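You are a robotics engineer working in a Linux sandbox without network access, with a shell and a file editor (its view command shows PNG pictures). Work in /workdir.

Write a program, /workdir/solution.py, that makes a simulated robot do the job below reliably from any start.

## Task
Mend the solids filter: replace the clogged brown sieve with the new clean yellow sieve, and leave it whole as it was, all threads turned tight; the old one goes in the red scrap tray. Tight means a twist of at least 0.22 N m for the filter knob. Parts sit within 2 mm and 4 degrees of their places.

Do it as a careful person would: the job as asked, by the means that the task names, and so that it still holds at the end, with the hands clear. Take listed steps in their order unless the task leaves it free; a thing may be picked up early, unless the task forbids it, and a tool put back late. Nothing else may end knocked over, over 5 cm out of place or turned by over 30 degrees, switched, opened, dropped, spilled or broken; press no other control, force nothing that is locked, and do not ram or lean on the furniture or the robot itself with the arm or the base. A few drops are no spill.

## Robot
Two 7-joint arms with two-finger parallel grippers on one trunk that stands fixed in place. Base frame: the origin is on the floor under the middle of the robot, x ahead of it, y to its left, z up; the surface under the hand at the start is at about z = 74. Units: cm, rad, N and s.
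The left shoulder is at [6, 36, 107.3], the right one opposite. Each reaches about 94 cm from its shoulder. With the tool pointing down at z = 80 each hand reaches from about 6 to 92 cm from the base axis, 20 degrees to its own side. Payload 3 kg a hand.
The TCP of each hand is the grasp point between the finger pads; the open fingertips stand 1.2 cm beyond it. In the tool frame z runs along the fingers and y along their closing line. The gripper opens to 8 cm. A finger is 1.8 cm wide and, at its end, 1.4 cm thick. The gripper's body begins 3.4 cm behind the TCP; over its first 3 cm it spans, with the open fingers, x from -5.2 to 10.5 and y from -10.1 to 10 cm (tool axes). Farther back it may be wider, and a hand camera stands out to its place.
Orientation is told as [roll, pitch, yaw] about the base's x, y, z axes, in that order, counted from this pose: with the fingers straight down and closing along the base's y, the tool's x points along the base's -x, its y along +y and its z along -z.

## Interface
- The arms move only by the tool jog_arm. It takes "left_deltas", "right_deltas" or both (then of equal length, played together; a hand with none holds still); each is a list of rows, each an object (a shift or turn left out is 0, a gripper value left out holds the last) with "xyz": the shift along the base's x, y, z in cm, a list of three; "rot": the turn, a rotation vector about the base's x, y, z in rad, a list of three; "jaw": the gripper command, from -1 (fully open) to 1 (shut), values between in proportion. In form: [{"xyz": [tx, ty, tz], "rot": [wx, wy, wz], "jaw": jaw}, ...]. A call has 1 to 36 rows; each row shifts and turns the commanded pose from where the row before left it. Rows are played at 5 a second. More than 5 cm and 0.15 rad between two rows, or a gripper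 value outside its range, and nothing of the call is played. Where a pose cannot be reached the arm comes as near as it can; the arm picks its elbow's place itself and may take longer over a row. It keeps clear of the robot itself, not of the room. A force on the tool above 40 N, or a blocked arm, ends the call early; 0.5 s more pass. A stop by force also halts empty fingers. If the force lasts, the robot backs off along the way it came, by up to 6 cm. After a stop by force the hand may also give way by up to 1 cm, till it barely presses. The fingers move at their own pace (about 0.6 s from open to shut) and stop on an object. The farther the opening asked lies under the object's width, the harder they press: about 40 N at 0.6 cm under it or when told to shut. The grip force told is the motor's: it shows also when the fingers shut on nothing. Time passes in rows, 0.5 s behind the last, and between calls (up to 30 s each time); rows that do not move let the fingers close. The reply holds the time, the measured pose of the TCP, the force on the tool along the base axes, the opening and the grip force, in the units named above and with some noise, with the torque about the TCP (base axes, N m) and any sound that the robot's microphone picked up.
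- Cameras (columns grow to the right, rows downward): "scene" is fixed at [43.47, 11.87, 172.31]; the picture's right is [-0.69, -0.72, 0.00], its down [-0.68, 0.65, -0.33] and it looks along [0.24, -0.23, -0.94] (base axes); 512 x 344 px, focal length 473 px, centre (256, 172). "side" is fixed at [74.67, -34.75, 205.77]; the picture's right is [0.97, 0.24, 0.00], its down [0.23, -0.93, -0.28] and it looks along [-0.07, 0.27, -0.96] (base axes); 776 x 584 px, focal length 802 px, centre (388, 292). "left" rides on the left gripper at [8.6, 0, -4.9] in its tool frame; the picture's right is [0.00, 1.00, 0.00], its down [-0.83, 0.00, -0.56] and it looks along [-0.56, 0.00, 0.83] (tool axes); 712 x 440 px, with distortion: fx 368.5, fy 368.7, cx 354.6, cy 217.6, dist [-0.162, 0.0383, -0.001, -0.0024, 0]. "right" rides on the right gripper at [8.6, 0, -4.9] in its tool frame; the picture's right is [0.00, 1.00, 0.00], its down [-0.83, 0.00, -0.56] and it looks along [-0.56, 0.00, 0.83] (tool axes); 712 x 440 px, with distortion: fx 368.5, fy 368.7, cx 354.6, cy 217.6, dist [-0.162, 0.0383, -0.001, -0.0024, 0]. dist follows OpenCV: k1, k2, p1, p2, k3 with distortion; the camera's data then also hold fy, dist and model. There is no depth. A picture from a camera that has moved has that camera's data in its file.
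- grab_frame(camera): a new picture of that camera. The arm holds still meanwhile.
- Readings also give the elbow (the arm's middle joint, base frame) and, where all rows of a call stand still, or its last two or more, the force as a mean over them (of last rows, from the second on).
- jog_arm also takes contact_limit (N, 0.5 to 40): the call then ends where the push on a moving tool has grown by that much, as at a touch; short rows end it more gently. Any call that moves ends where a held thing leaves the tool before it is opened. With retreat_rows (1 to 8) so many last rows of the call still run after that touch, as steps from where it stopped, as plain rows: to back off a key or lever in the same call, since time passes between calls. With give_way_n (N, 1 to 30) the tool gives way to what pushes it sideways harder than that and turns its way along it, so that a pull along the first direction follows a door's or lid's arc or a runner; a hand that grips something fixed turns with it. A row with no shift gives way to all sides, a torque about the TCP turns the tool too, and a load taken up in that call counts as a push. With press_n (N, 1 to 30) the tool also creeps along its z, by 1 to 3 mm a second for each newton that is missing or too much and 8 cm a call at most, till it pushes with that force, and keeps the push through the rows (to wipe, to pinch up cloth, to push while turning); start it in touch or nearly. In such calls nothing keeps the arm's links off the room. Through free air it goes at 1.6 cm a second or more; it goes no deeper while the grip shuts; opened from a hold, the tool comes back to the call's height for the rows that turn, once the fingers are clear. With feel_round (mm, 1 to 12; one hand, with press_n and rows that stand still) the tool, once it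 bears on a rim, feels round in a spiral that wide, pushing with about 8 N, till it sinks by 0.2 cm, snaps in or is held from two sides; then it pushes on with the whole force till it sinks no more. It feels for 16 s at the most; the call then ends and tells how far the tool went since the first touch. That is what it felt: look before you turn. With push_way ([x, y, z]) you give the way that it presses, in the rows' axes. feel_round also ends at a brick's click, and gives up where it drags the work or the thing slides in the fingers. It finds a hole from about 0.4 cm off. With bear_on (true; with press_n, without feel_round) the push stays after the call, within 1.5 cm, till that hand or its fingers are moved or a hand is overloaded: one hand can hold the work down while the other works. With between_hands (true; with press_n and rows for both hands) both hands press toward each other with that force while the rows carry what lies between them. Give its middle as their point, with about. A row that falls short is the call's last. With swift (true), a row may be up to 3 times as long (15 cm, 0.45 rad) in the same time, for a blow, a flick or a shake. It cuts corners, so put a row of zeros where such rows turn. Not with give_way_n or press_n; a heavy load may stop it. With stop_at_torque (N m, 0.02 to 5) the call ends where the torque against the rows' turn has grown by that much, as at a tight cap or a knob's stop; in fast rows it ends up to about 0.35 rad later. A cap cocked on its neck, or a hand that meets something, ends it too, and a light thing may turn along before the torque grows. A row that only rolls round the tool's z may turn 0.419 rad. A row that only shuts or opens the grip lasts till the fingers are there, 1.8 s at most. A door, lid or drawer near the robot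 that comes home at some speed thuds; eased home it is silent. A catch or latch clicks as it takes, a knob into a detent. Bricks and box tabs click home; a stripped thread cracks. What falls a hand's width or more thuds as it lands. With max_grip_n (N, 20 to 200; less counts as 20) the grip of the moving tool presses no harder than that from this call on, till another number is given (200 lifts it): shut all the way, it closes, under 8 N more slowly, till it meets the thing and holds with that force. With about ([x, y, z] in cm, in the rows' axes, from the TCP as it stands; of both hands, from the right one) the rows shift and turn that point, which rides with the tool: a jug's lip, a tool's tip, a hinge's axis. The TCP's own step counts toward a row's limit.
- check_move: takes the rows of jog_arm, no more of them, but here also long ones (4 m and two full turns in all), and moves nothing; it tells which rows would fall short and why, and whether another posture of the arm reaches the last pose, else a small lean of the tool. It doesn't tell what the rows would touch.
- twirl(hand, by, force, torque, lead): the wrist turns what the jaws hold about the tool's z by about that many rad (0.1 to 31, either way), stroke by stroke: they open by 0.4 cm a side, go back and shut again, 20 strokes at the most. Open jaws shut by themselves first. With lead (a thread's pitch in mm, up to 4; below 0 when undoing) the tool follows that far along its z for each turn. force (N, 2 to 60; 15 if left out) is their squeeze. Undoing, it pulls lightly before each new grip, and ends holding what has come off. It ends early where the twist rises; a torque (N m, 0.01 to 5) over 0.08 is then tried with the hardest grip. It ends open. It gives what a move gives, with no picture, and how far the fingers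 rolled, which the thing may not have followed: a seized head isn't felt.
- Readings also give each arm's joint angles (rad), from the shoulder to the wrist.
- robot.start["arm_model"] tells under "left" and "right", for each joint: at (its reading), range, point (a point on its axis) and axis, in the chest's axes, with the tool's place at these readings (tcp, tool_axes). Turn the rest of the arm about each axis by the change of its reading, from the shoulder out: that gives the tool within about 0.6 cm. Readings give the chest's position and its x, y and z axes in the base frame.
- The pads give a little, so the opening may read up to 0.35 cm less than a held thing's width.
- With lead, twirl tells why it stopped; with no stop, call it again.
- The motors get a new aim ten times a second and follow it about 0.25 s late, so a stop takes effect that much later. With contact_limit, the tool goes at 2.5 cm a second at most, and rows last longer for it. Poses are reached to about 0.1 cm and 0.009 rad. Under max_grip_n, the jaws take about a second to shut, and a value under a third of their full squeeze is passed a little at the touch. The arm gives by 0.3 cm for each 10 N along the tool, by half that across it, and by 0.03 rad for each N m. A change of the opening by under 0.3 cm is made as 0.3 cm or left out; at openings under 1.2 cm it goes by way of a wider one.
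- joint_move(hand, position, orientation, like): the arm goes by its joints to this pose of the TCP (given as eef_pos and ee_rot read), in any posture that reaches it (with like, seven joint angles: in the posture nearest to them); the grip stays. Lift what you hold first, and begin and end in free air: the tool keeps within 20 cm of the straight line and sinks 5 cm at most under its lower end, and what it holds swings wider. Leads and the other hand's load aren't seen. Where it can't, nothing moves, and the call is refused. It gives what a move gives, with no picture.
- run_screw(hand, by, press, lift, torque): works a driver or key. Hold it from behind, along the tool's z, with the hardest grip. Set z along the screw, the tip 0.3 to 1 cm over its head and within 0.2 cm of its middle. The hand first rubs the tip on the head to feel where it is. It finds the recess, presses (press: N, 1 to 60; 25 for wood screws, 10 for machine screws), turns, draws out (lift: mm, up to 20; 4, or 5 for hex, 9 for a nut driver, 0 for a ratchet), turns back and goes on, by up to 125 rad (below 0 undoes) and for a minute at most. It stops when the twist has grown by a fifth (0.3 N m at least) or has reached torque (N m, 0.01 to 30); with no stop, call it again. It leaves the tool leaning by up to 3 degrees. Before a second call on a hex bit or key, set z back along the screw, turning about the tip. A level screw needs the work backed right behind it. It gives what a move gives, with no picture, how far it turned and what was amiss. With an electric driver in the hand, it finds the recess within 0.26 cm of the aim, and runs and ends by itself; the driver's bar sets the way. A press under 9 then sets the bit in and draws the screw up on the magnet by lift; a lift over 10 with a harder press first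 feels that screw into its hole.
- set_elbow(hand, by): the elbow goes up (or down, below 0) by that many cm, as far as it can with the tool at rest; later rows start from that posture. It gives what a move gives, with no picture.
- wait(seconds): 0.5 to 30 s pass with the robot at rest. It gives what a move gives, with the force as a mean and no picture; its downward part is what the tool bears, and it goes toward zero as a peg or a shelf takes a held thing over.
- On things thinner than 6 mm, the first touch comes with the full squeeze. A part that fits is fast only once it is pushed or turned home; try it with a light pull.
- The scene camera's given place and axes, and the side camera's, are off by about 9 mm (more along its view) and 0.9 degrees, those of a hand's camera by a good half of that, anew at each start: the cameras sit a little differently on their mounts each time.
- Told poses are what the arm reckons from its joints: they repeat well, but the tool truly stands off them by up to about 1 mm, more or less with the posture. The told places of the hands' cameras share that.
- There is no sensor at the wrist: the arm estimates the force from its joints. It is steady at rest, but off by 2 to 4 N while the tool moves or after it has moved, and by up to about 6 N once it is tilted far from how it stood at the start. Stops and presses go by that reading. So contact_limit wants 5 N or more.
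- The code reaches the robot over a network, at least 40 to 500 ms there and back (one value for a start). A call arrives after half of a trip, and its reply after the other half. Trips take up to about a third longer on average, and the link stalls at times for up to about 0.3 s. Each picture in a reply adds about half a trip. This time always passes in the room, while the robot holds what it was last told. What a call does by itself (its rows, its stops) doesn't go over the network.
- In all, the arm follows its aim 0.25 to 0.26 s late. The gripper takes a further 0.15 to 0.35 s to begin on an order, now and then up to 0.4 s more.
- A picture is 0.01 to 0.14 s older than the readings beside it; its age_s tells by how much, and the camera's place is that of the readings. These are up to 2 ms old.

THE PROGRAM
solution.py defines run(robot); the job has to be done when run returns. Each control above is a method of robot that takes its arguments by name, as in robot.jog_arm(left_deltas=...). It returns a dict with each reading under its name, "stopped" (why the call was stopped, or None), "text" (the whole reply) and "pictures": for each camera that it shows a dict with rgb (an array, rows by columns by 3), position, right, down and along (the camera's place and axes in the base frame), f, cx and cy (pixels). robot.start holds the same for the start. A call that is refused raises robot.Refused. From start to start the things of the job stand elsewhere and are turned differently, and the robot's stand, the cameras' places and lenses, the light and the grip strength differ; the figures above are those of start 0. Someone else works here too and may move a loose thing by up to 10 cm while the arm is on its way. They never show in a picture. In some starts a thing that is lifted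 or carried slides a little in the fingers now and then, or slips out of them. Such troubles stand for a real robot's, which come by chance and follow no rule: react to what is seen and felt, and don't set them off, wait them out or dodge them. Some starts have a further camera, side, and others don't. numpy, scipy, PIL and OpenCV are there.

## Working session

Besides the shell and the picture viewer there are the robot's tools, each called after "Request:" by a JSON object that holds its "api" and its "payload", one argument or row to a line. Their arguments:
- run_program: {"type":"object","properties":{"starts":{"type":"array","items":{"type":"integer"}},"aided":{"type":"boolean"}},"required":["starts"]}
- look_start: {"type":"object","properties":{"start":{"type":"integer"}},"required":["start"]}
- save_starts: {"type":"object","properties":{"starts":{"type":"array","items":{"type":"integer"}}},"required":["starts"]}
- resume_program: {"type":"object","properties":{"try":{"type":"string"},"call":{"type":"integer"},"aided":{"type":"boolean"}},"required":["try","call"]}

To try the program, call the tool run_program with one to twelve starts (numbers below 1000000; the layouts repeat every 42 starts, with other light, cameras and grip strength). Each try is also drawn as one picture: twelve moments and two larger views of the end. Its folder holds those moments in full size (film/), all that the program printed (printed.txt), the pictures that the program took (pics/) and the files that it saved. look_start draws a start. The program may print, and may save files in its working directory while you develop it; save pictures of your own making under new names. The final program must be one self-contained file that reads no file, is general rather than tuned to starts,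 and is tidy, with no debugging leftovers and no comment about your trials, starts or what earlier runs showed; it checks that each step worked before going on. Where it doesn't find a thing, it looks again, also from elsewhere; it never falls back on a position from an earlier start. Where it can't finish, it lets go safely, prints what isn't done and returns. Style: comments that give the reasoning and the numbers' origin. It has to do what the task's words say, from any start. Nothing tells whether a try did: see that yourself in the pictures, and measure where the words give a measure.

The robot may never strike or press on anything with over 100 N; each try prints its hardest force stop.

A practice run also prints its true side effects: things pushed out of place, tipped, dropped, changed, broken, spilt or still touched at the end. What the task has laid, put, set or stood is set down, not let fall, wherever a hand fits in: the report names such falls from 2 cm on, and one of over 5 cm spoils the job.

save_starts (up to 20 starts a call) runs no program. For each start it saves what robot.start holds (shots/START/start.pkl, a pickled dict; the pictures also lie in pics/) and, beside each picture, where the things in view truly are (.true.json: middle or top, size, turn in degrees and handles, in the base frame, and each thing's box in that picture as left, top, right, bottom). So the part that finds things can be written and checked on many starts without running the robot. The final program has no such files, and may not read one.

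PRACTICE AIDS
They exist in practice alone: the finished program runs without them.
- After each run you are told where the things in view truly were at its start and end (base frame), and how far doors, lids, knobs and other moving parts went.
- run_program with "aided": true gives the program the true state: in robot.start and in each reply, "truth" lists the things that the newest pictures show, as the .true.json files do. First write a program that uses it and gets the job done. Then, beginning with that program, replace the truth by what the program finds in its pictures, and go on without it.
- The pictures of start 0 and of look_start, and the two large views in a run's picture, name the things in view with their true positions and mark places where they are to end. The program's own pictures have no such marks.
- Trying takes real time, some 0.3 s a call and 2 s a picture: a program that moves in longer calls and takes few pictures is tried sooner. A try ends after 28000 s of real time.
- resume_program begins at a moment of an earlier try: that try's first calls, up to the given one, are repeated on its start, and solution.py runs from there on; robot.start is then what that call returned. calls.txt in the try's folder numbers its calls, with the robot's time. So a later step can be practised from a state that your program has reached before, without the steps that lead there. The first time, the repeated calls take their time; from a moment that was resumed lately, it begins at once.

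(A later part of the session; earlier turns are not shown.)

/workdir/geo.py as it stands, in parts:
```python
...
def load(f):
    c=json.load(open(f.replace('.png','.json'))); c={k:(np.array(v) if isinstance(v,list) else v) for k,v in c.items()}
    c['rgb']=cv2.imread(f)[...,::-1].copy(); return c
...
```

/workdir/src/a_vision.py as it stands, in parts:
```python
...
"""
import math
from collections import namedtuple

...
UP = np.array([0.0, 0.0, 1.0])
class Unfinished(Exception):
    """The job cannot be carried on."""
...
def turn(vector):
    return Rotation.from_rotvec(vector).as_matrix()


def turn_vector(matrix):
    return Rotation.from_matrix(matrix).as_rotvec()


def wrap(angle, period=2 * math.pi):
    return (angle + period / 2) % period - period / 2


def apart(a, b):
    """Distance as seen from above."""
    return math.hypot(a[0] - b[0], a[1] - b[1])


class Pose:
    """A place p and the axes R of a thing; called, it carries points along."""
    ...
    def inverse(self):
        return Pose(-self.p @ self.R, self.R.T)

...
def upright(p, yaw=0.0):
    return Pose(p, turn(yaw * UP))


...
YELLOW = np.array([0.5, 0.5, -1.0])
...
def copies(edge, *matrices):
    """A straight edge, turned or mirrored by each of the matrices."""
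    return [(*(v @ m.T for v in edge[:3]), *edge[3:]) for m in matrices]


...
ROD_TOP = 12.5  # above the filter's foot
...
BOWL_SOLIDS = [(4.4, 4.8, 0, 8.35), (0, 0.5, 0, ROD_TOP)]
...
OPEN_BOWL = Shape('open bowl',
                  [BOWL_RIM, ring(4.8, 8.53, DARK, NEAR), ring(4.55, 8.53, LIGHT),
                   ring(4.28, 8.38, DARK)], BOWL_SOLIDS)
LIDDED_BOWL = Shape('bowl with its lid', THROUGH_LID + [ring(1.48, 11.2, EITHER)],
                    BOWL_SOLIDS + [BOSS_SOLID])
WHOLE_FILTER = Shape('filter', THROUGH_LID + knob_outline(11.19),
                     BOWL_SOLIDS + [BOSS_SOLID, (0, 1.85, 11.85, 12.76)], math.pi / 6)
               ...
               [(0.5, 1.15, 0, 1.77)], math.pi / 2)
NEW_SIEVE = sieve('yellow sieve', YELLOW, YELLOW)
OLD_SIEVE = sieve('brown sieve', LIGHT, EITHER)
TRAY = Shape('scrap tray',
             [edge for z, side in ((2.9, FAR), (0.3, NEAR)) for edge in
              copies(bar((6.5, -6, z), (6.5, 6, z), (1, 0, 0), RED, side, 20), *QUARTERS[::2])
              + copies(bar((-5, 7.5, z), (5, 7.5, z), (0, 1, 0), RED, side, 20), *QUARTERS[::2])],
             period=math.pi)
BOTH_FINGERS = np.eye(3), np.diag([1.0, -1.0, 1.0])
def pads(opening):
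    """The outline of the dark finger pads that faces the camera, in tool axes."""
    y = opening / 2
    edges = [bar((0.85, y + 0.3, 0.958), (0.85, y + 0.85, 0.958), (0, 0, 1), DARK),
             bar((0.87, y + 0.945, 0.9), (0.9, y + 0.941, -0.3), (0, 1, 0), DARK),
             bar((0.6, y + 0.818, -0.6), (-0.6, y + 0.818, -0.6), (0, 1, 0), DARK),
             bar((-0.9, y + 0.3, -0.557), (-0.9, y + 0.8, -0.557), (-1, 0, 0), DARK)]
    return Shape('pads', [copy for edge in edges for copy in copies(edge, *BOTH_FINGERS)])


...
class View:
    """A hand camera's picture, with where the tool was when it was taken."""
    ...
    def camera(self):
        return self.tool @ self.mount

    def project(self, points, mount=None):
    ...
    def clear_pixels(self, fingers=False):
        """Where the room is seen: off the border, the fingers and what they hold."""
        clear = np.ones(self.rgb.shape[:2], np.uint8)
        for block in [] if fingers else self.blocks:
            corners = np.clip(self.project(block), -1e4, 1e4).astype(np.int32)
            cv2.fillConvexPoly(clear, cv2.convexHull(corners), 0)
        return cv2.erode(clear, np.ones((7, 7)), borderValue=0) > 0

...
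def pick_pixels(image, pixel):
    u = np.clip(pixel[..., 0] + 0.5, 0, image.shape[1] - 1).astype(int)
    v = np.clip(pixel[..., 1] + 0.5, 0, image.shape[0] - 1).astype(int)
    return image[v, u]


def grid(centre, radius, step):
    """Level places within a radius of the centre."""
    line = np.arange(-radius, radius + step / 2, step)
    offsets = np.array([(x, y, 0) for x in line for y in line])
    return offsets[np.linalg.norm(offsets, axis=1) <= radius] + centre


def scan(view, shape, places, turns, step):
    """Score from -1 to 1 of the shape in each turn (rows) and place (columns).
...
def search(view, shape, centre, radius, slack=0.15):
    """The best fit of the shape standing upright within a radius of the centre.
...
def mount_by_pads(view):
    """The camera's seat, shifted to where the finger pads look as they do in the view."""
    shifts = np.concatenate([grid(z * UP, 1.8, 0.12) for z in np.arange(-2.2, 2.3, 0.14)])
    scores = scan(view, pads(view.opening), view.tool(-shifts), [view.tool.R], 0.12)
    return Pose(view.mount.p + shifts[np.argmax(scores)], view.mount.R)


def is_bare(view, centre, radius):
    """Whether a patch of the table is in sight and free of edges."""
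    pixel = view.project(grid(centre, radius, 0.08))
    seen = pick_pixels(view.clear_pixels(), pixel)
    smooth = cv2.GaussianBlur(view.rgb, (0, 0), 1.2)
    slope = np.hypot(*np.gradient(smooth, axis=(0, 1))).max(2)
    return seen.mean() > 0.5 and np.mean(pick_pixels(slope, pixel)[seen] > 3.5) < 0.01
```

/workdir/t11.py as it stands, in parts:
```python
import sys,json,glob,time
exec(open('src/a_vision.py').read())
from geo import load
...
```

```bash
cd /workdir/src && cat > b_hand.py <<'E'


# --------------------------------------------------------------------- hands

FINGERS_DOWN = np.diag([-1.0, 1.0, -1.0])
OPEN = 8.0
SQUEEZE = 30       # ample for these light parts, and for the knob's twist
ROW_SHIFT = 4.5    # just under the limits of a row: 5 cm, 0.15 rad, 0.419 rad in a pure roll
ROW_TURN = 0.145
ROW_ROLL = 0.41

Load = namedtuple('Load', 'part width grasp')  # grasp: the part's pose in tool axes


class Slipped(Exception):
    """What a hand held has left its fingers."""


def attitude(heading, lean=0.0):
    """Tool axes for fingers that lean from straight down; leaning lifts the camera's side."""
    return turn(heading * UP) @ turn((0, lean, 0)) @ FINGERS_DOWN


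def heading_of(R):
    return math.atan2(-R[0, 1], R[1, 1])


def swing_between(a, b):
    """The shortest turn vector that takes direction a to direction b."""
    axis = np.cross(a, b)
    return axis * math.atan2(np.linalg.norm(axis), a @ b) / (np.linalg.norm(axis) + 1e-12)


def camera_axes(picture):
    return turn(turn_vector(np.stack([picture[k] for k in ('right', 'down', 'along')], 1)))


def raised(pose, by):
    return Pose(pose.p + by * UP, pose.R)


def hand_hull(opening):
    """Points about 1 cm apart through the fingers, palm, cable box and camera."""
    boxes = [((-0.9, 0.9), (opening / 2, opening / 2 + 1.4), (-1.0, 1.2)),
             ((-1.0, 1.0), (opening / 2, opening / 2 + 2.8), (-3.4, -1.0)),
             ((-2.0, 2.0), (0, 10.2), (-6.4, -3.4)),
             ((-3.5, 3.5), (0, 10.2), (-12.0, -6.4)),
             ((-5.2, 10.5), (0, 3.0), (-9.0, -3.4))]
    half = np.concatenate([
        np.stack(np.meshgrid(*(np.linspace(a, b, math.ceil(b - a) + 1) for a, b in box)), -1)
        .reshape(-1, 3) for box in boxes])
    return np.concatenate([half @ mirror for mirror in BOTH_FINGERS])


class Hand:
    """One arm with its gripper and camera."""

    def __init__(self, robot, name):
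        self.robot, self.name, self.reading = robot, name, robot.start
        arm = robot.start['arm_model'][name]
        self.shoulder = np.add(robot.start['chest position'], arm['point'][0])
        self.wrist_range = np.array(arm['range'][6])
        self.wrist_sense = np.sign(np.dot(arm['axis'][6], arm['tool_axes'][2]))
        self.load = None
        self.calibrated = False

        # The camera sits up to 1.5 cm off its told seat; the pads show how.
        picture = robot.start['pictures'][name]
        self.mount = self.pose.inverse() @ Pose(picture['position'], camera_axes(picture))
        self.told_axes = self.mount.R
        self.view = View(picture, self.pose, self.opening, self.mount)
        self.mount = self.view.mount = mount_by_pads(self.view)

    @property
    def pose(self):
        R = Rotation.from_euler('xyz', self.reading[self.name + '_ee_rot']).as_matrix()
        return Pose(self.reading[self.name + '_eef_pos'], R @ FINGERS_DOWN)

    @property
    def opening(self):
        return self.reading[self.name + '_grip_width']

    @property
    def roll_room(self):
        """The least and the greatest roll about the tool's z that the wrist has left."""
        angle = self.reading[self.name + '_joint angles'][6]
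        return np.sort((self.wrist_range - angle) * self.wrist_sense)

    def facing(self, place):
        """The heading at which a lean brings the wrist towards the shoulder."""
        return math.atan2(self.shoulder[1] - place[1], self.shoulder[0] - place[0])

    def note(self, reading):
        """Keep a reply; returns why its call was stopped, if it was."""
        self.reading = reading
        if self.load and self.opening < self.load.width - 0.6:
            raise Slipped
        return reading['stopped']

    def jog(self, rows, **options):
        for first in range(0, len(rows), 36):
            deltas = {self.name + '_deltas': rows[first:first + 36]}
            stopped = self.note(self.robot.jog_arm(**deltas, **options))
            if stopped:
                return stopped
        return None

    def rows_to(self, goal, step=ROW_SHIFT):
        """A straight way to the goal, rolling the way round that the wrist allows."""
        start = self.pose
        swing = swing_between(start.R[:, 2], goal.R[:, 2])
        roll = Pose(goal.p, (turn(swing) @ start.R).T @ goal.R).yaw
        if abs(roll) > 0.5:
            middle = self.roll_room.mean()
            roll = middle + wrap(roll - middle)
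        shift = goal.p - start.p
        count = max(1, math.ceil(np.linalg.norm(shift) / step),
                    math.ceil((np.linalg.norm(swing) + abs(roll)) / ROW_TURN))
        axes = [turn(swing * t) @ start.R @ turn(roll * t * UP) for t in np.linspace(0, 1, count + 1)]
        return [{'xyz': (shift / count).tolist(), 'rot': turn_vector(b @ a.T).tolist()}
                for a, b in zip(axes, axes[1:])]

    def reaches(self, goal, rise=0.0):
        """Whether the arm gets to the goal by way of a point so far above it."""
        rows = self.rows_to(raised(goal, rise), 15)[:35] + [{'xyz': [0, 0, -rise]}]
        return 'fall short' not in self.robot.check_move(**{self.name + '_deltas': rows})['text']

    def go(self, goal, step=ROW_SHIFT, opening=None):
        """A move through free air, which has to arrive."""
        for _ in range(2):
            rows = self.rows_to(goal, step)
            if opening is not None:
                rows[0]['jaw'] = 1 - 2 * opening / OPEN
            stopped = self.jog(rows)
            if stopped:
                raise Unfinished(f'the {self.name} hand was stopped on its way: {stopped}')
            miss = self.pose.inverse() @ goal
            if np.linalg.norm(miss.p) < 0.6 and np.linalg.norm(turn_vector(miss.R)) < 0.05:
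                return
        raise Unfinished(f'the {self.name} hand does not reach {goal.p.round(1)}')

    def line_up(self, goal, within=0.035):
        """Get onto the goal more closely than the arm's usual 0.1 cm.

        The arm ignores the smallest steps, so each correction rides on a short hop.
        """
        self.go(goal, 2.0)
        for _ in range(6):
            shift, twist = goal.p - self.pose.p, turn_vector(goal.R @ self.pose.R.T)
            if np.linalg.norm(shift[:2]) < within and np.linalg.norm(twist) < 0.006:
                return
            self.jog([{'xyz': (0.8 * shift + 0.3 * UP).tolist(), 'rot': (0.8 * twist).tolist()},
                      {'xyz': [0, 0, -0.3]}])

    def feel_to(self, z, step, force):
        """Straight up or down to a height, or till a touch; returns whether it touched.

        The arm stops 0.25 s late and gives 0.03 cm per N, so each 0.1 cm of a
        step adds about 4 N to the touch.
        """
        way = z - self.pose.p[2]
        count = max(1, math.ceil(abs(way) / step))
        return bool(self.jog([{'xyz': [0, 0, way / count]}] * count, contact_limit=force))

    def roll(self, angle, step=ROW_ROLL, **options):
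        """Turn about the tool's z; positive is clockwise, seen from above."""
        count = max(1, math.ceil(abs(angle) / step))
        return self.jog([{'rot': (self.pose.R[:, 2] * angle / count).tolist()}] * count, **options)

    def shut(self):
        self.jog([{'jaw': 1}], max_grip_n=SQUEEZE)

    def open(self, opening):
        self.load = None
        self.jog([{'jaw': 1 - 2 * opening / OPEN}])

    def look(self):
        """A picture once the arm has settled."""
        self.note(self.robot.wait(seconds=0.5))
        picture = self.robot.grab_frame(camera=self.name)['pictures'][self.name]
        # The camera's axes are told more finely than the tool's.
        tool = Pose(self.pose.p, camera_axes(picture) @ self.told_axes.T)
        self.view = View(picture, tool, self.opening, self.mount)
        return self.view
E
cat > c_job.py <<'E'


# ------------------------------------------------------------------- the job

# seat:  height of the part's foot above the filter's foot when it is in place
# grip:  the TCP's height above the part's foot; width: the opening on it
# lean:  of the hand. A sieve lies so deep that the rod would meet an upright
#        palm; leaning lets the rod pass beside it, with the TCP 0.2 cm off the axis.
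# mouth: height of the bore's lower end above the foot
# bulk:  (radius, height) of the cylinders that enclose the part
Part = namedtuple('Part', 'name shape seat grip width lean mouth bulk')
SIEVE_SIZES = 2.4, 5.15, 2.15, 0.58, 0.0, ((4.0, 2.7), (1.1, 4.8))
KNOB = Part('knob', KNOB_SHAPE, 11.2, 1.4, 3.8, 0.0, 0.0, ((2.0, 1.6),))
LID = Part('lid', LID_SHAPE, 7.9, 3.2, 2.95, 0.0, 1.0, ((5.2, 1.9), (1.5, 3.3)))
BAFFLE = Part('baffle', BAFFLE_SHAPE, 7.2, 2.2, 2.3, 0.0, 0.0, ((4.1, 0.3), (1.2, 1.8)))
OLD_SIEVE = Part('brown sieve', OLD_SIEVE_SHAPE, *SIEVE_SIZES)
NEW_SIEVE = Part('yellow sieve', NEW_SIEVE_SHAPE, *SIEVE_SIZES)

TABLE_Z = 74.0     # as the task tells it; the pictures then give it exactly
BOARD = 1.0        # thickness of the board that the filter and the tray stand on
TRAY_FLOOR = 0.4
RIM = 8.4          # of the bowl, above its foot
CARRY = 19.3       # TCP height above the board at which a held sieve clears the knob by 1.3 cm
PITCH = 0.125      # of the M8 thread
SURE = 0.55        # right fits have a support of 0.7 or more, wrong ones up to 0.4
TRIES = 4


def on_rod(part):
    """The part's shape as it shows in the bowl, behind the wall and the rod."""
    shape = copy.copy(part.shape)
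    shape.solids = list(shape.solids) + [(a, b, low - part.seat, high - part.seat)
                                         for a, b, low, high in BOWL_SOLIDS]
    return shape


def looks_right(view, shape, pose):
    """The two sieves have the same edges; only the new one has a yellow floor."""
    if shape.name not in (NEW_SIEVE.name, OLD_SIEVE.name):
        return True
    pixel = view.project(pose(grid(2.6 * UP, 3.6, 0.3)))
    colour = pick_pixels(view.rgb, pixel)[pick_pixels(view.clear_pixels(), pixel)]
    yellow = len(colour) > 0 and np.median(colour @ YELLOW) > 0.25 * np.median(view.rgb)
    return yellow == (shape.name == NEW_SIEVE.name)


class Job:
    def __init__(self, robot):
        self.left, self.right = self.hands = Hand(robot, 'left'), Hand(robot, 'right')
        self.filter = Pose((0, 0, TABLE_Z + BOARD))
        self.filter_shape = WHOLE_FILTER
        self.stack = [OLD_SIEVE, BAFFLE, LID, KNOB]  # what is on the rod, from below
        self.places = {}  # by name, where each loose thing was last seen
        self.home_yaw = {}

    @property
    def board(self):
        return self.filter.p[2]

    def on_axis(self, height):
        return self.filter.p + height * UP

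    # ---- getting about

    def travel(self, hand, goal, opening=None):
        """Up, across and down again, above everything on the table."""
        here, safe = hand.pose, self.board + CARRY
        if apart(here.p, goal.p) > 2.5 or abs(wrap(heading_of(goal.R) - heading_of(here.R))) > 0.3:
            if here.p[2] < safe - 0.5:
                hand.go(raised(here, safe - here.p[2]))
            if goal.p[2] < safe:
                hand.go(raised(goal, safe - goal.p[2]), opening=opening)
        hand.go(goal, opening=opening)

    def retire(self, hand):
        """Back near its shoulder, where it is out of the other arm's way."""
        self.travel(hand, Pose(hand.shoulder * (1, 0.9, 1) + (24, 0, 2), attitude(0)))

    def attitudes(self, hand, place, lean):
        """Ways to hold the hand at a place, the most natural first."""
        usual = hand.facing(place) if lean else 0.0
        return [attitude(usual + side * k * 0.26, lean) for k in range(7) for side in (1, -1)][1:]

    def look_at(self, hand, target, distance, lean=0.0):
        """A picture with the target so far beyond the fingers, or None if out of reach."""
        if hand.load:
            choices = [hand.pose.R] + self.attitudes(hand, target, hand.load.part.lean)[:1]
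            choices = choices[::-1]
        else:
            choices = [self.attitudes(hand, target, a)[0] for a in (lean, NEW_SIEVE.lean, 0.9)]
        for R in choices:
            goal = Pose(target - distance * R[:, 2], R)
            if self.room_at(goal, OPEN) > 1 and hand.reaches(goal):
                self.travel(hand, goal, None if hand.load else OPEN)
                return self.see_past_load(hand) if hand.load else hand.look()
        return None

    def room_at(self, tool, opening, taking=None):
        """The least gap between the hand and the things on the table."""
        x, y, z = self.filter.p
        # The filter: body with knob, the two nozzles, foot plate with its brackets.
        posts = [(x, y, 5.3, z + 12.8), (x, y + 6.5, 1.6, z + 7.6), (x, y - 6.5, 1.6, z + 7.6),
                 (x, y, 9.0, z + 1.7)]
        for part in (KNOB, LID, BAFFLE, OLD_SIEVE, NEW_SIEVE):
            if part is not taking and part.name in self.places:
                x, y, z = self.places[part.name].p
                posts += [(x, y, radius, z + height) for radius, height in part.bulk]
        hull = tool(hand_hull(opening))
        return min(np.maximum(np.hypot(hull[:, 0] - x, hull[:, 1] - y) - radius, hull[:, 2] - top).min()
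                   for x, y, radius, top in posts)

    # ---- finding things

    def find_in(self, view, shape, centre, radius, levels):
        """The shape's pose near the centre, standing on one of the levels, or None."""
        if view is None:
            return None
        for z in levels:
            found = search(view, shape, np.array([*centre[:2], z]), radius, 0.4)
            if found.support > SURE and looks_right(view, shape, found.pose):
                z = min(levels, key=lambda level: abs(level - found.pose.p[2]))
                start = Pose((*found.pose.p[:2], z), found.pose.R)
                return fit([view], shape, start, (1, 1, 0.02, 0, 0, 0.2 * bool(shape.period))).pose
        return None

    def find_filter(self):
        """Roughly, from the start pictures or else from a sweep over the table."""
        middle = np.array([68.0, 0.0, self.board])  # of where both hands can work
        views = [hand.view for hand in self.hands]
        sweep = [(hand, middle + (x, hand.shoulder[1] / 5, RIM))
                 for x in (-8, 4, -20) for hand in self.hands]
        while True:
            found = max((search(view, WHOLE_FILTER, middle, 28, 1.0) for view in views),
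                        key=lambda f: f.support)
            if found.support > SURE:
                self.filter = found.pose
                return
            if not sweep:
                raise Unfinished('the filter was not found')
            hand, target = sweep.pop(0)
            self.travel(hand, Pose(target + (-8, 0, 24), attitude(0)))
            views = [hand.look()]
            self.retire(hand)

    def calibrate(self, hand):
        """Fit the camera's seat and the filter's place together, from several sides."""
        target, lean = self.on_axis(RIM + 1), NEW_SIEVE.lean
        facing, side = hand.facing(target), np.sign(hand.shoulder[1])
        stations = [(0, 0, 10), (-1.6 * side, 0, 12), (facing, 0, 10),
                    (facing + 0.5 * side, lean, 13), (facing, lean, 20), (facing, lean, 10)]
        for _ in range(2):
            views = []
            for heading, tilt, distance in stations:
                R = attitude(heading, tilt)
                goal = Pose(target - distance * R[:, 2], R)
                if hand.reaches(goal):
                    hand.go(goal, opening=OPEN)
                    views.append(hand.look())
            if len(views) < 2:
                break
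            shape = self.filter_shape
            found = search(views[-1], shape, self.filter.p, 4, 0.5)
            found = fit(views, shape, found.pose, (1, 1, 1, 0, 0, 0.2 * bool(shape.period)),
                        (12, 9, 6, 4, 3, 2, 2), (0.3, 0.3, 0.3, 0.02, 0.02, 0.02))
            if found.support > SURE:
                self.filter, hand.mount, hand.calibrated = found.pose, views[0].mount, True
                return
        raise Unfinished(f'the {hand.name} camera does not make out the filter')

    def sight_filter(self, hand, distance=14.0):
        """Measure the rod's place anew; returns the picture."""
        for distance, radius in ((distance, 0.8), (distance + 3, 4), (distance + 9, 12)):
            view = self.look_at(hand, self.on_axis(RIM), distance,
                                self.stack[-1].lean if self.stack else NEW_SIEVE.lean)
            found = view and search(view, self.filter_shape, self.filter.p, radius, 0.02)
            if found and found.support > SURE:
                self.filter = Pose((*found.pose.p[:2], self.board), found.pose.R)
                return view
        raise Unfinished('the filter is no longer made out')

    def seated(self, view, part):
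        """The part's pose if the picture shows it on the rod, or None."""
        found = search(view, on_rod(part), self.on_axis(part.seat), 0.3, 0.3)
        right = found.support > 0.5 and apart(found.pose.p, self.filter.p) < 0.25
        return found.pose if right and looks_right(view, part.shape, found.pose) else None

    def locate(self, hand, shape, lean, levels):
        """Where a loose thing stands: first where it was last seen, then all over the table."""
        last = self.places.get(shape.name)
        side = np.sign(hand.shoulder[1])
        looks = [(last.p, 16), (last.p, 28)] if last else []
        looks += [(self.filter.p + (x, y * side, 0), 28)
                  for y in (22, 0, -22) for x in (-4, -22, 10)]
        for target, distance in looks:
            view = self.look_at(hand, target, distance, lean)
            pose = self.find_in(view, shape, target, 0.8 * distance, levels)
            if pose:
                self.places[shape.name] = pose
                return pose
        raise Unfinished(f'the {shape.name} was not found')

    @property
    def levels(self):
        """The heights that a loose part can stand at: table and board."""
        return self.board - BOARD, self.board

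    def see_past_load(self, hand):
        """A picture in which the held part is measured, and then left out."""
        view, part = hand.look(), hand.load.part
        expected = view.tool @ hand.load.grasp
        yaw = 0.3 * bool(part.shape.period)
        found = fit([view], part.shape, expected, (0.3, 0.3, 0.3, 0.03, 0.03, yaw), (9, 6, 4, 3, 2, 2))
        if found.support < 0.75:
            # It has slid: look for it around the fingers.
            places = np.concatenate([grid(expected.p + z * UP, 1.2, 0.1) for z in np.arange(-1.2, 0.7, 0.15)])
            start = Pose(places[np.argmax(scan(view, part.shape, places, [expected.R], 0.1))], expected.R)
            found = max(found, fit([view], part.shape, start, (0.5, 0.5, 0.5, 0.2, 0.2, yaw),
                                   (16, 12, 9, 6, 4, 3, 2, 2)), key=lambda f: f.support)
        if found.support > 0.45:
            hand.load = hand.load._replace(grasp=view.tool.inverse() @ found.pose)
        view.blocks.append((view.tool @ hand.load.grasp)(part.shape.at * 1.03))
        return view

    # ---- taking and setting down

    def grip_pose(self, part, foot, R):
        lean_side = -R[:, 2] * (1, 1, 0) / math.sin(NEW_SIEVE.lean)
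        return Pose(foot + part.grip * UP + 0.2 * lean_side, R)

    def close_on(self, hand, part, pose, grip):
        """Lower the open fingers from just above the part and shut; returns whether it holds."""
        hand.line_up(raised(grip, hand.pose.p[2] - grip.p[2]), 0.07)
        hand.feel_to(grip.p[2], 0.3, 7)
        if hand.pose.p[2] > grip.p[2] + 0.25:
            return False
        hand.shut()
        if abs(hand.opening - part.width) > 0.35:
            hand.open(part.width + 0.75)
            return False
        hand.load = Load(part, hand.opening, hand.pose.inverse() @ pose)
        self.places.pop(part.name, None)
        return True

    def take_loose(self, hand, part):
        """Pick a part up from the table, following it if it is moved meanwhile."""
        opening = part.width + 2.4
        pose = self.locate(hand, part.shape, part.lean, self.levels)
        for _ in range(2 * TRIES):
            grips = [self.grip_pose(part, pose.p, R) for R in self.attitudes(hand, pose.p, part.lean)]
            grips.sort(key=lambda grip: -min(self.room_at(grip, opening, part), 1.0))
            grip = next((g for g in grips if hand.reaches(g, CARRY - part.grip)), None)
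            if grip is None or self.room_at(grip, opening, part) < 0:
                raise Unfinished(f'the {part.name} cannot be got at')
            self.travel(hand, raised(grip, 3.5), opening)
            seen = self.find_in(hand.look(), part.shape, pose.p, 1.5, self.levels)
            if seen and apart(seen.p, pose.p) < 1.0:
                if self.close_on(hand, part, seen, self.grip_pose(part, seen.p, grip.R)):
                    hand.go(raised(hand.pose, 3.0), 1.0)
                    return
                hand.go(raised(grip, 3.5))
            pose = self.locate(hand, part.shape, part.lean, self.levels)
        raise Unfinished(f'the {part.name} could not be gripped')

    def take_off_rod(self, hand, part):
        """Grip the top part of the stack and draw it off the rod."""
        # Wider than this, the fingers' roots would land on the bowl's rim.
        opening = part.width + (0.75 if part.lean else 1.8)
        for _ in range(TRIES):
            view = self.sight_filter(hand, 10.0)
            pose = self.seated(view, part)
            if pose is None:
                continue
            self.home_yaw.setdefault(part.name, pose.yaw)
            foot = self.on_axis(part.seat)
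            grip = self.grip_pose(part, foot, self.attitudes(hand, foot, part.lean)[0])
            self.travel(hand, raised(grip, ROD_TOP + 3.0 - part.seat - part.grip), opening)
            hand.go(raised(grip, 2.2), 1.5)
            if self.close_on(hand, part, Pose(foot, pose.R), grip):
                self.draw_off(hand)
                return
        raise Unfinished(f'the {part.name} could not be gripped on the rod')

    def draw_off(self, hand):
        part = hand.load.part
        if hand.feel_to(self.board + ROD_TOP + 1.0 + part.grip, 0.5, 20):
            raise Unfinished(f'the {part.name} sticks on the rod')
        self.restack([p for p in self.stack if p is not part])

    def restack(self, stack):
        self.stack = stack
        self.filter_shape = WHOLE_FILTER if KNOB in stack else LIDDED_BOWL if LID in stack else OPEN_BOWL

    def holding_at(self, hand, foot, R):
        """The tool's pose, headed like R, at which the held part stands upright on foot."""
        level = hand.load.grasp.inverse()
        return upright(foot, heading_of(R) - heading_of(level.R)) @ level

    def stand_down(self, hand, goal):
        """Lower the held part till it stands, and let go; returns whether it stood at the goal."""
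        part = hand.load.part
        hand.feel_to(goal.p[2] + 0.4, 0.4, 7)
        if hand.pose.p[2] < goal.p[2] + 0.6:
            hand.feel_to(goal.p[2] - 0.4, 0.12, 5)
        if hand.pose.p[2] > goal.p[2] + 0.3:
            return False
        self.places[part.name] = hand.pose @ hand.load.grasp
        hand.open(part.width + 1.5)
        hand.go(raised(hand.pose, 4.0), 2.0)
        return True

    def park(self, hand):
        """Set the held part on a bare patch of the table, in front of the board."""
        part = hand.load.part
        side = np.sign(hand.shoulder[1])
        for x, y in [(x, y * side) for x in (-22, -33) for y in (0, 12, -12, 24, -24)]:
            spot = self.filter.p + (x, y, -BOARD)
            if any(apart(spot, pose.p) < 11.5 for pose in self.places.values()):
                continue
            view = self.look_at(hand, spot, 21)
            if view is None or not is_bare(view, spot, part.bulk[0][0] + 1.0):
                continue
            R = self.attitudes(hand, spot, part.lean)[0]
            self.travel(hand, raised(self.holding_at(hand, spot, R), 2.0))
            self.see_past_load(hand)
            goal = self.holding_at(hand, spot, R)
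            hand.go(raised(goal, 1.5))
            if self.stand_down(hand, goal):
                return
        raise Unfinished(f'there is no free place for the {part.name}')

    def scrap(self, hand):
        """Set the held sieve on the floor of the tray."""
        for _ in range(TRIES):
            tray = self.locate(hand, TRAY, 0, [self.board])
            foot = tray.p + TRAY_FLOOR * UP
            R = self.attitudes(hand, foot, OLD_SIEVE.lean)[0]
            # Just above the tray's 3 cm wall: is the tray still there?
            self.travel(hand, raised(self.holding_at(hand, foot, R), 4.0))
            seen = self.find_in(self.see_past_load(hand), TRAY, tray.p, 1.5, [self.board])
            if seen and apart(seen.p, tray.p) < 0.8:
                goal = self.holding_at(hand, foot, R)
                hand.go(raised(goal, 3.5))
                if self.stand_down(hand, goal):
                    return
        raise Unfinished('the brown sieve could not be set into the tray')

    # ---- onto the rod

    def thread_on(self, hand, depth):
        """Bring the held part's bore onto the rod, and so far down it.

        The bore is only 0.08 cm wider than the rod, so both are measured just before.
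        """
        part = hand.load.part
        entry = ROD_TOP - part.mouth
        for attempt in range(TRIES + 2):
            self.sight_filter(hand)
            R = self.attitudes(hand, self.filter.p, part.lean)[0]
            if part is BAFFLE:  # its spokes go back as they were
                level = hand.load.grasp.inverse()
                R = attitude(wrap(self.home_yaw[part.name] + heading_of(level.R), BAFFLE_SHAPE.period))
            self.travel(hand, self.holding_at(hand, self.on_axis(ROD_TOP + 1.0), R))
            self.see_past_load(hand)
            goal = self.holding_at(hand, self.on_axis(entry), R)
            hand.line_up(raised(goal, 0.3))
            hand.feel_to(goal.p[2] - depth, 0.1, 6)
            if hand.pose.p[2] < goal.p[2] - depth + 0.15:
                return goal
            hand.go(raised(goal, 1.0 + part.mouth), 1.0)
        raise Unfinished(f'the {part.name} does not go onto the rod')

    def fit_on(self, hand):
        """Slide the held part down the rod onto its seat, and let go."""
        part = hand.load.part
        seat = self.thread_on(hand, 0.9).p[2] - (ROD_TOP - part.mouth - part.seat)
        for force in (8, 12, 16):
            if not hand.feel_to(seat + 0.35, 0.35, force):
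                break
        hand.feel_to(seat - 0.25, 0.1, 5)
        if hand.pose.p[2] > seat + 0.8:
            self.draw_off(hand)
            self.park(hand)
            return
        hand.open(part.width + 0.75)
        self.restack(self.stack + [part])
        hand.go(raised(hand.pose, self.board + ROD_TOP + 3 - hand.pose.p[2]), 1.5)

    # ---- the knob

    def unscrew(self, hand):
        """Turn the knob off its thread, stroke by stroke, and lift it away."""
        view = self.sight_filter(hand, 10.0)
        grip = self.grip_pose(KNOB, self.on_axis(KNOB.seat), attitude(0))
        self.travel(hand, raised(grip, 3.0), KNOB.width + 1.5)
        hand.roll(hand.roll_room[1] - 0.25)
        hand.line_up(Pose(grip.p + 2.0 * UP, attitude(heading_of(hand.pose.R))))
        if hand.feel_to(grip.p[2], 0.4, 8):
            raise Unfinished('the fingers do not get round the knob')
        turns = 0.0
        while turns < 12:
            hand.shut()
            if abs(hand.opening - KNOB.width) > 0.4:
                raise Unfinished('the knob is not between the fingers')
            stroke = hand.roll_room[0] + 0.25
            hand.roll(stroke)
            turns -= stroke / (2 * math.pi)
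            z = grip.p[2] + PITCH * turns
            # It takes about six turns; from five on, a light pull tells whether it is off.
            if turns > 5 and not hand.feel_to(z + 0.7, 0.15, 7):
                hand.load = Load(KNOB, hand.opening,
                                 hand.pose.inverse() @ Pose(hand.pose.p - KNOB.grip * UP))
                self.draw_off(hand)
                return
            hand.open(KNOB.width + 1.4)
            hand.roll(hand.roll_room[1] - 0.25)
            hand.line_up(Pose((*grip.p[:2], z), attitude(heading_of(hand.pose.R))), 0.08)
        raise Unfinished('the knob does not come off')
E
cd /workdir && python3 - <<'E'
s=open('src/a_vision.py').read()
for n in ('KNOB','LID','BAFFLE','NEW_SIEVE','OLD_SIEVE'):
    s=s.replace('\n%s = '%n,'\n%s_SHAPE = '%n)
s=s.replace('import math\n','import copy\nimport math\n').replace('[copy for edge in edges for copy in copies(edge, *BOTH_FINGERS)]','[one for edge in edges for one in copies(edge, *BOTH_FINGERS)]')
open('src/a_vision.py','w').write(s)
E
cat > dev.py <<'E'


# ======== development logging (not part of the final program) ========
import pickle, time, functools
np.set_printoptions(precision=3, suppress=True, linewidth=200)
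_H = {}
def _fmt(v):
    if isinstance(v, Pose): return f'<{v.p.round(2)} y{v.yaw:.3f} t{min(v.tilt, math.pi - v.tilt):.3f}>'
    if isinstance(v, Fit): return f'{_fmt(v.pose)} s{v.support:.2f}'
    if isinstance(v, (Part, Shape, Hand)): return v.name
    if isinstance(v, View): return f'view{getattr(v, "n", "")}'
    if isinstance(v, float): return f'{v:.2f}'
    if isinstance(v, np.ndarray): return str(v.round(2))
    if isinstance(v, Job): return ''
    if isinstance(v, (list, tuple)): return '[' + ','.join(_fmt(x) for x in v) + ']'
    return str(v)[:150]
_depth = [0]; _clock = [0, 0]
def _log(*a): print(f'{_clock[0]:6.1f} #{_clock[1]:<4d}' + ' ' * _depth[0], *a)
def _trace(owner, name, enter=True, extra=None):
    f = getattr(owner, name, None) if owner else globals().get(name)
    if f is None: return
    @functools.wraps(f)
    def g(*a, **k):
        if enter: _log('>', name, *map(_fmt, a[1:] if owner else a))
        _depth[0] += 1
        try: r = f(*a, **k)
        finally: _depth[0] -= 1
        if not enter: _log(name, *map(_fmt, a[1:] if owner else a), '->', _fmt(r), extra(*a) if extra else '')
        return r
    if owner: setattr(owner, name, g)
    else: globals()[name] = g
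def _state(h, *a):
    r = h.reading; n = h.name
    return f"| at {r[n + '_eef_pos']} {r[n + '_ee_rot']} F{r[n + '_ft_force']} T{r[n + '_wrist_torque']} w{r[n + '_grip_width']}"
for _n in 'find_filter calibrate sight_filter locate take_loose take_off_rod draw_off park scrap thread_on fit_on unscrew screw_on tighten retire recover strip build inspect'.split(): _trace(Job, _n)
for _n in 'seated close_on stand_down'.split(): _trace(Job, _n, False)
for _n in 'line_up feel_to roll shut'.split(): _trace(Hand, _n, False, _state)
for _n in 'search is_bare'.split(): _trace(None, _n, False)
_trace(Job, 'see_past_load', False, lambda j, h: f'grasp {h.load.grasp.p.round(3)} part {_fmt(h.pose @ h.load.grasp)} up {(h.pose @ h.load.grasp).R[:2, 2]} s{_last[0]:.2f}')
_last = [0]; _fit = fit
def fit(*a, **k):
    r = _fit(*a, **k); _last[0] = r.support
    if len(a[0]) > 1: _log('calib', _fmt(r), len(a[0]), a[0][0].mount.p)
    return r
_reaches = Hand.reaches
def _r2(h, *a):
    r = _reaches(h, *a)
    if not r: _log('unreachable', h.name, _fmt(a[0]), heading_of(a[0].R), _txt[0][:200])
    return r
Hand.reaches = _r2
_look = Hand.look; _txt = ['']
def _l2(h):
    v = _look(h); v.n = _clock[1]
    with open('views.pkl', 'ab') as f: pickle.dump((v.n, h.name, v.tool.p, v.tool.R, v.opening, v.mount.p, v.mount.R, h.load and (h.load.part.name, h.load.grasp.p, h.load.grasp.R)), f)
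    return v
Hand.look = _l2
class _Spy:
    def __init__(s, robot): s._r = robot; s.start = robot.start; s.Refused = robot.Refused; s._seen = {}
    def __getattr__(s, name):
        f = getattr(s._r, name)
        def g(**k):
            _clock[1] += 1; r = f(**k); _clock[0] = r.get('clock', _clock[0]); _txt[0] = r['text']
            known = ('clock', 'left_', 'right_', 'chest', 'left joints', 'right joints')
            if name not in ('check_move', 'grab_frame'):
                odd = [l for l in r['text'].split('\n') if not l.startswith(known) and 'changed by as much as was asked' not in l]
                if odd: _log('!!', name, odd)
            if name == 'grab_frame':
                for t in r.get('truth', []):
                    now = (t.get('centre'), t.get('yaw'), t.get('tilt'))
                    if s._seen.get(t['name']) != now and now[0] and t['name'] not in ('leaflet', 'work board'): _log('   TRUE', t['name'], *now)
                    s._seen[t['name']] = now
            return r
        return g
_run = run
def run(robot):
    t0 = time.time(); _run(_Spy(robot)); print('real s', round(time.time() - t0), 'sim s', _clock[0])
E
cat > src/d_exp.py <<'E'


def run(robot):
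    J = Job(robot)
    J.find_filter()
    main, other = (J.left, J.right) if J.filter.p[1] > 0 else (J.right, J.left)
    J.retire(other)
    J.calibrate(main)
    J.unscrew(main); J.park(main)
    for part in (LID, BAFFLE):
        J.take_off_rod(main, part); J.park(main)
    if main is J.left: J.retire(main); J.calibrate(J.right)
    J.take_off_rod(J.right, OLD_SIEVE); J.scrap(J.right); J.retire(J.right)
    if main is J.right: J.calibrate(J.left)
    J.take_loose(J.left, NEW_SIEVE); J.fit_on(J.left); J.seated(J.sight_filter(J.left, 10), NEW_SIEVE)
    if main is J.right: J.retire(J.left)
    for part in (BAFFLE, LID):
        J.take_loose(main, part); J.fit_on(main); J.seated(J.sight_filter(main, 10), part)
    J.take_loose(main, KNOB)
    J.sight_filter(main)
    pickle.dump((J.filter.p, main.mount.p, main.mount.R, main.told_axes, main.load.width, main.load.grasp.p, main.load.grasp.R), open('state.pkl', 'wb'))
E
cat src/a_vision.py src/b_hand.py src/c_job.py src/d_exp.py dev.py > solution.py && python3 -c "import solution"
```

```text
(no output)
```

Request:
{"api": "run_program", "payload": {
  "starts": [0],
  "aided": true
}}

```text
start 0: the program crashed; ended at 443 s after 312 calls; force stops 0; side effects: none; picture: runs/012_start0/film.png
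truly, at the start (base frame, cm): clean yellow sieve middle [58.2, 18.1, 77.4], turned -152.0 degrees; blue baffle middle [68.1, -1.5, 83.1], turned -90.0 degrees; clear filter lid middle [68.1, -1.5, 84.5], turned -90.0 degrees; filter knob middle [68.1, -1.5, 87.0], turned -90.0 degrees; clogged brown sieve middle [68.1, -1.5, 79.8], turned -90.0 degrees; filter scrap top [65.6, -25.0, 75.4], turned -90.0 degrees; red scrap tray middle [65.6, -25.0, 76.5], turned -90.0 degrees; solids filter bowl middle [68.1, -1.5, 81.2], turned -90.0 degrees
truly, at the end (base frame, cm): clean yellow sieve middle [58.2, 18.1, 77.4], turned -151.0 degrees; blue baffle middle [46.1, 10.6, 74.9], turned -90.0 degrees; clear filter lid middle [46.1, -13.5, 75.6], turned -89.0 degrees; filter knob middle [46.1, -1.5, 74.8], turned 113.0 degrees; clogged brown sieve middle [65.9, -24.9, 77.8], turned -107.0 degrees; filter scrap top [65.6, -25.0, 75.4], turned -90.0 degrees; solids filter bowl middle [68.1, -1.5, 81.2], turned -89.0 degrees; work board middle [71.1, -1.5, 74.8], turned -90.0 degrees
low sieve [58.21 18.13 73.96] 1.50 0.40 -> <[58.19 18.11 74.99] y0.000 t0.000> s0.95 
 395.8 #270   search view270 yellow sieve [58.21 18.13 74.96] 1.50 0.40 -> <[58.19 18.11 75.  ] y0.000 t0.000> s0.95 
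 395.8 #270   > locate left yellow sieve 0.58 [73.96,74.96]
 402.1 #276    search view276 yellow sieve [58.21 18.13 73.96] 12.80 0.40 -> <[58.18 18.12 74.94] y0.000 t0.000> s0.98 
 408.8 #282   search view282 yellow sieve [58.18 18.12 73.96] 1.50 0.40 -> <[58.18 18.12 74.98] y0.000 t0.000> s0.95 
 408.8 #282   search view282 yellow sieve [58.18 18.12 74.96] 1.50 0.40 -> <[58.18 18.12 74.99] y0.000 t0.000> s0.96 
 408.8 #282   > locate left yellow sieve 0.58 [73.96,74.96]
 414.7 #288    search view288 yellow sieve [58.18 18.12 73.96] 12.80 0.40 -> <[58.21 18.11 74.96] y0.000 t0.000> s0.97 
 421.5 #294   search view294 yellow sieve [58.21 18.11 73.96] 1.50 0.40 -> <[58.18 18.1  74.99] y0.000 t0.000> s0.95 
 421.5 #294   search view294 yellow sieve [58.21 18.11 74.96] 1.50 0.40 -> <[58.18 18.1  74.99] y0.000 t0.000> s0.95 
 421.5 #294   > locate left yellow sieve 0.58 [73.96,74.96]
 429.6 #300    search view300 yellow sieve [58.21 18.11 73.96] 12.80 0.40 -> <[58.2  18.13 74.96] y0.000 t0.000> s0.98 
 436.3 #306   search view306 yellow sieve [58.19 18.13 73.96] 1.50 0.40 -> <[58.18 18.09 74.98] y0.000 t0.000> s0.94 
 436.3 #306   search view306 yellow sieve [58.19 18.13 74.96] 1.50 0.40 -> <[58.18 18.09 74.98] y0.000 t0.000> s0.94 
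 436.3 #306   > locate left yellow sieve 0.58 [73.96,74.96]
 442.2 #312    search view312 yellow sieve [58.19 18.13 73.96] 12.80 0.40 -> <[58.21 18.13 74.93] y0.000 t0.000> s0.98 
Traceback (most recent call last):
  File "solution.py", line 1111, in run
    t0 = time.time(); _run(_Spy(robot)); print('real s', round(time.time() - t0), 'sim s', _clock[0])
                      ~~~~^^^^^^^^^^^^^
  File "solution.py", line 1029, in run
    J.take_loose(J.left, NEW_SIEVE); J.fit_on(J.left); J.seated(J.sight_filter(J.left, 10), NEW_SIEVE)
    ~~~~~~~~~~~~^^^^^^^^^^^^^^^^^^^
  File "solution.py", line 1061, in g
    try: r = f(*a, **k)
             ~^^^^^^^^^
  File "solution.py", line 859, in take_loose
    raise Unfinished(f'the {part.name} could not be gripped')
<run_path>.Unfinished: the yellow sieve could not be gripped
```

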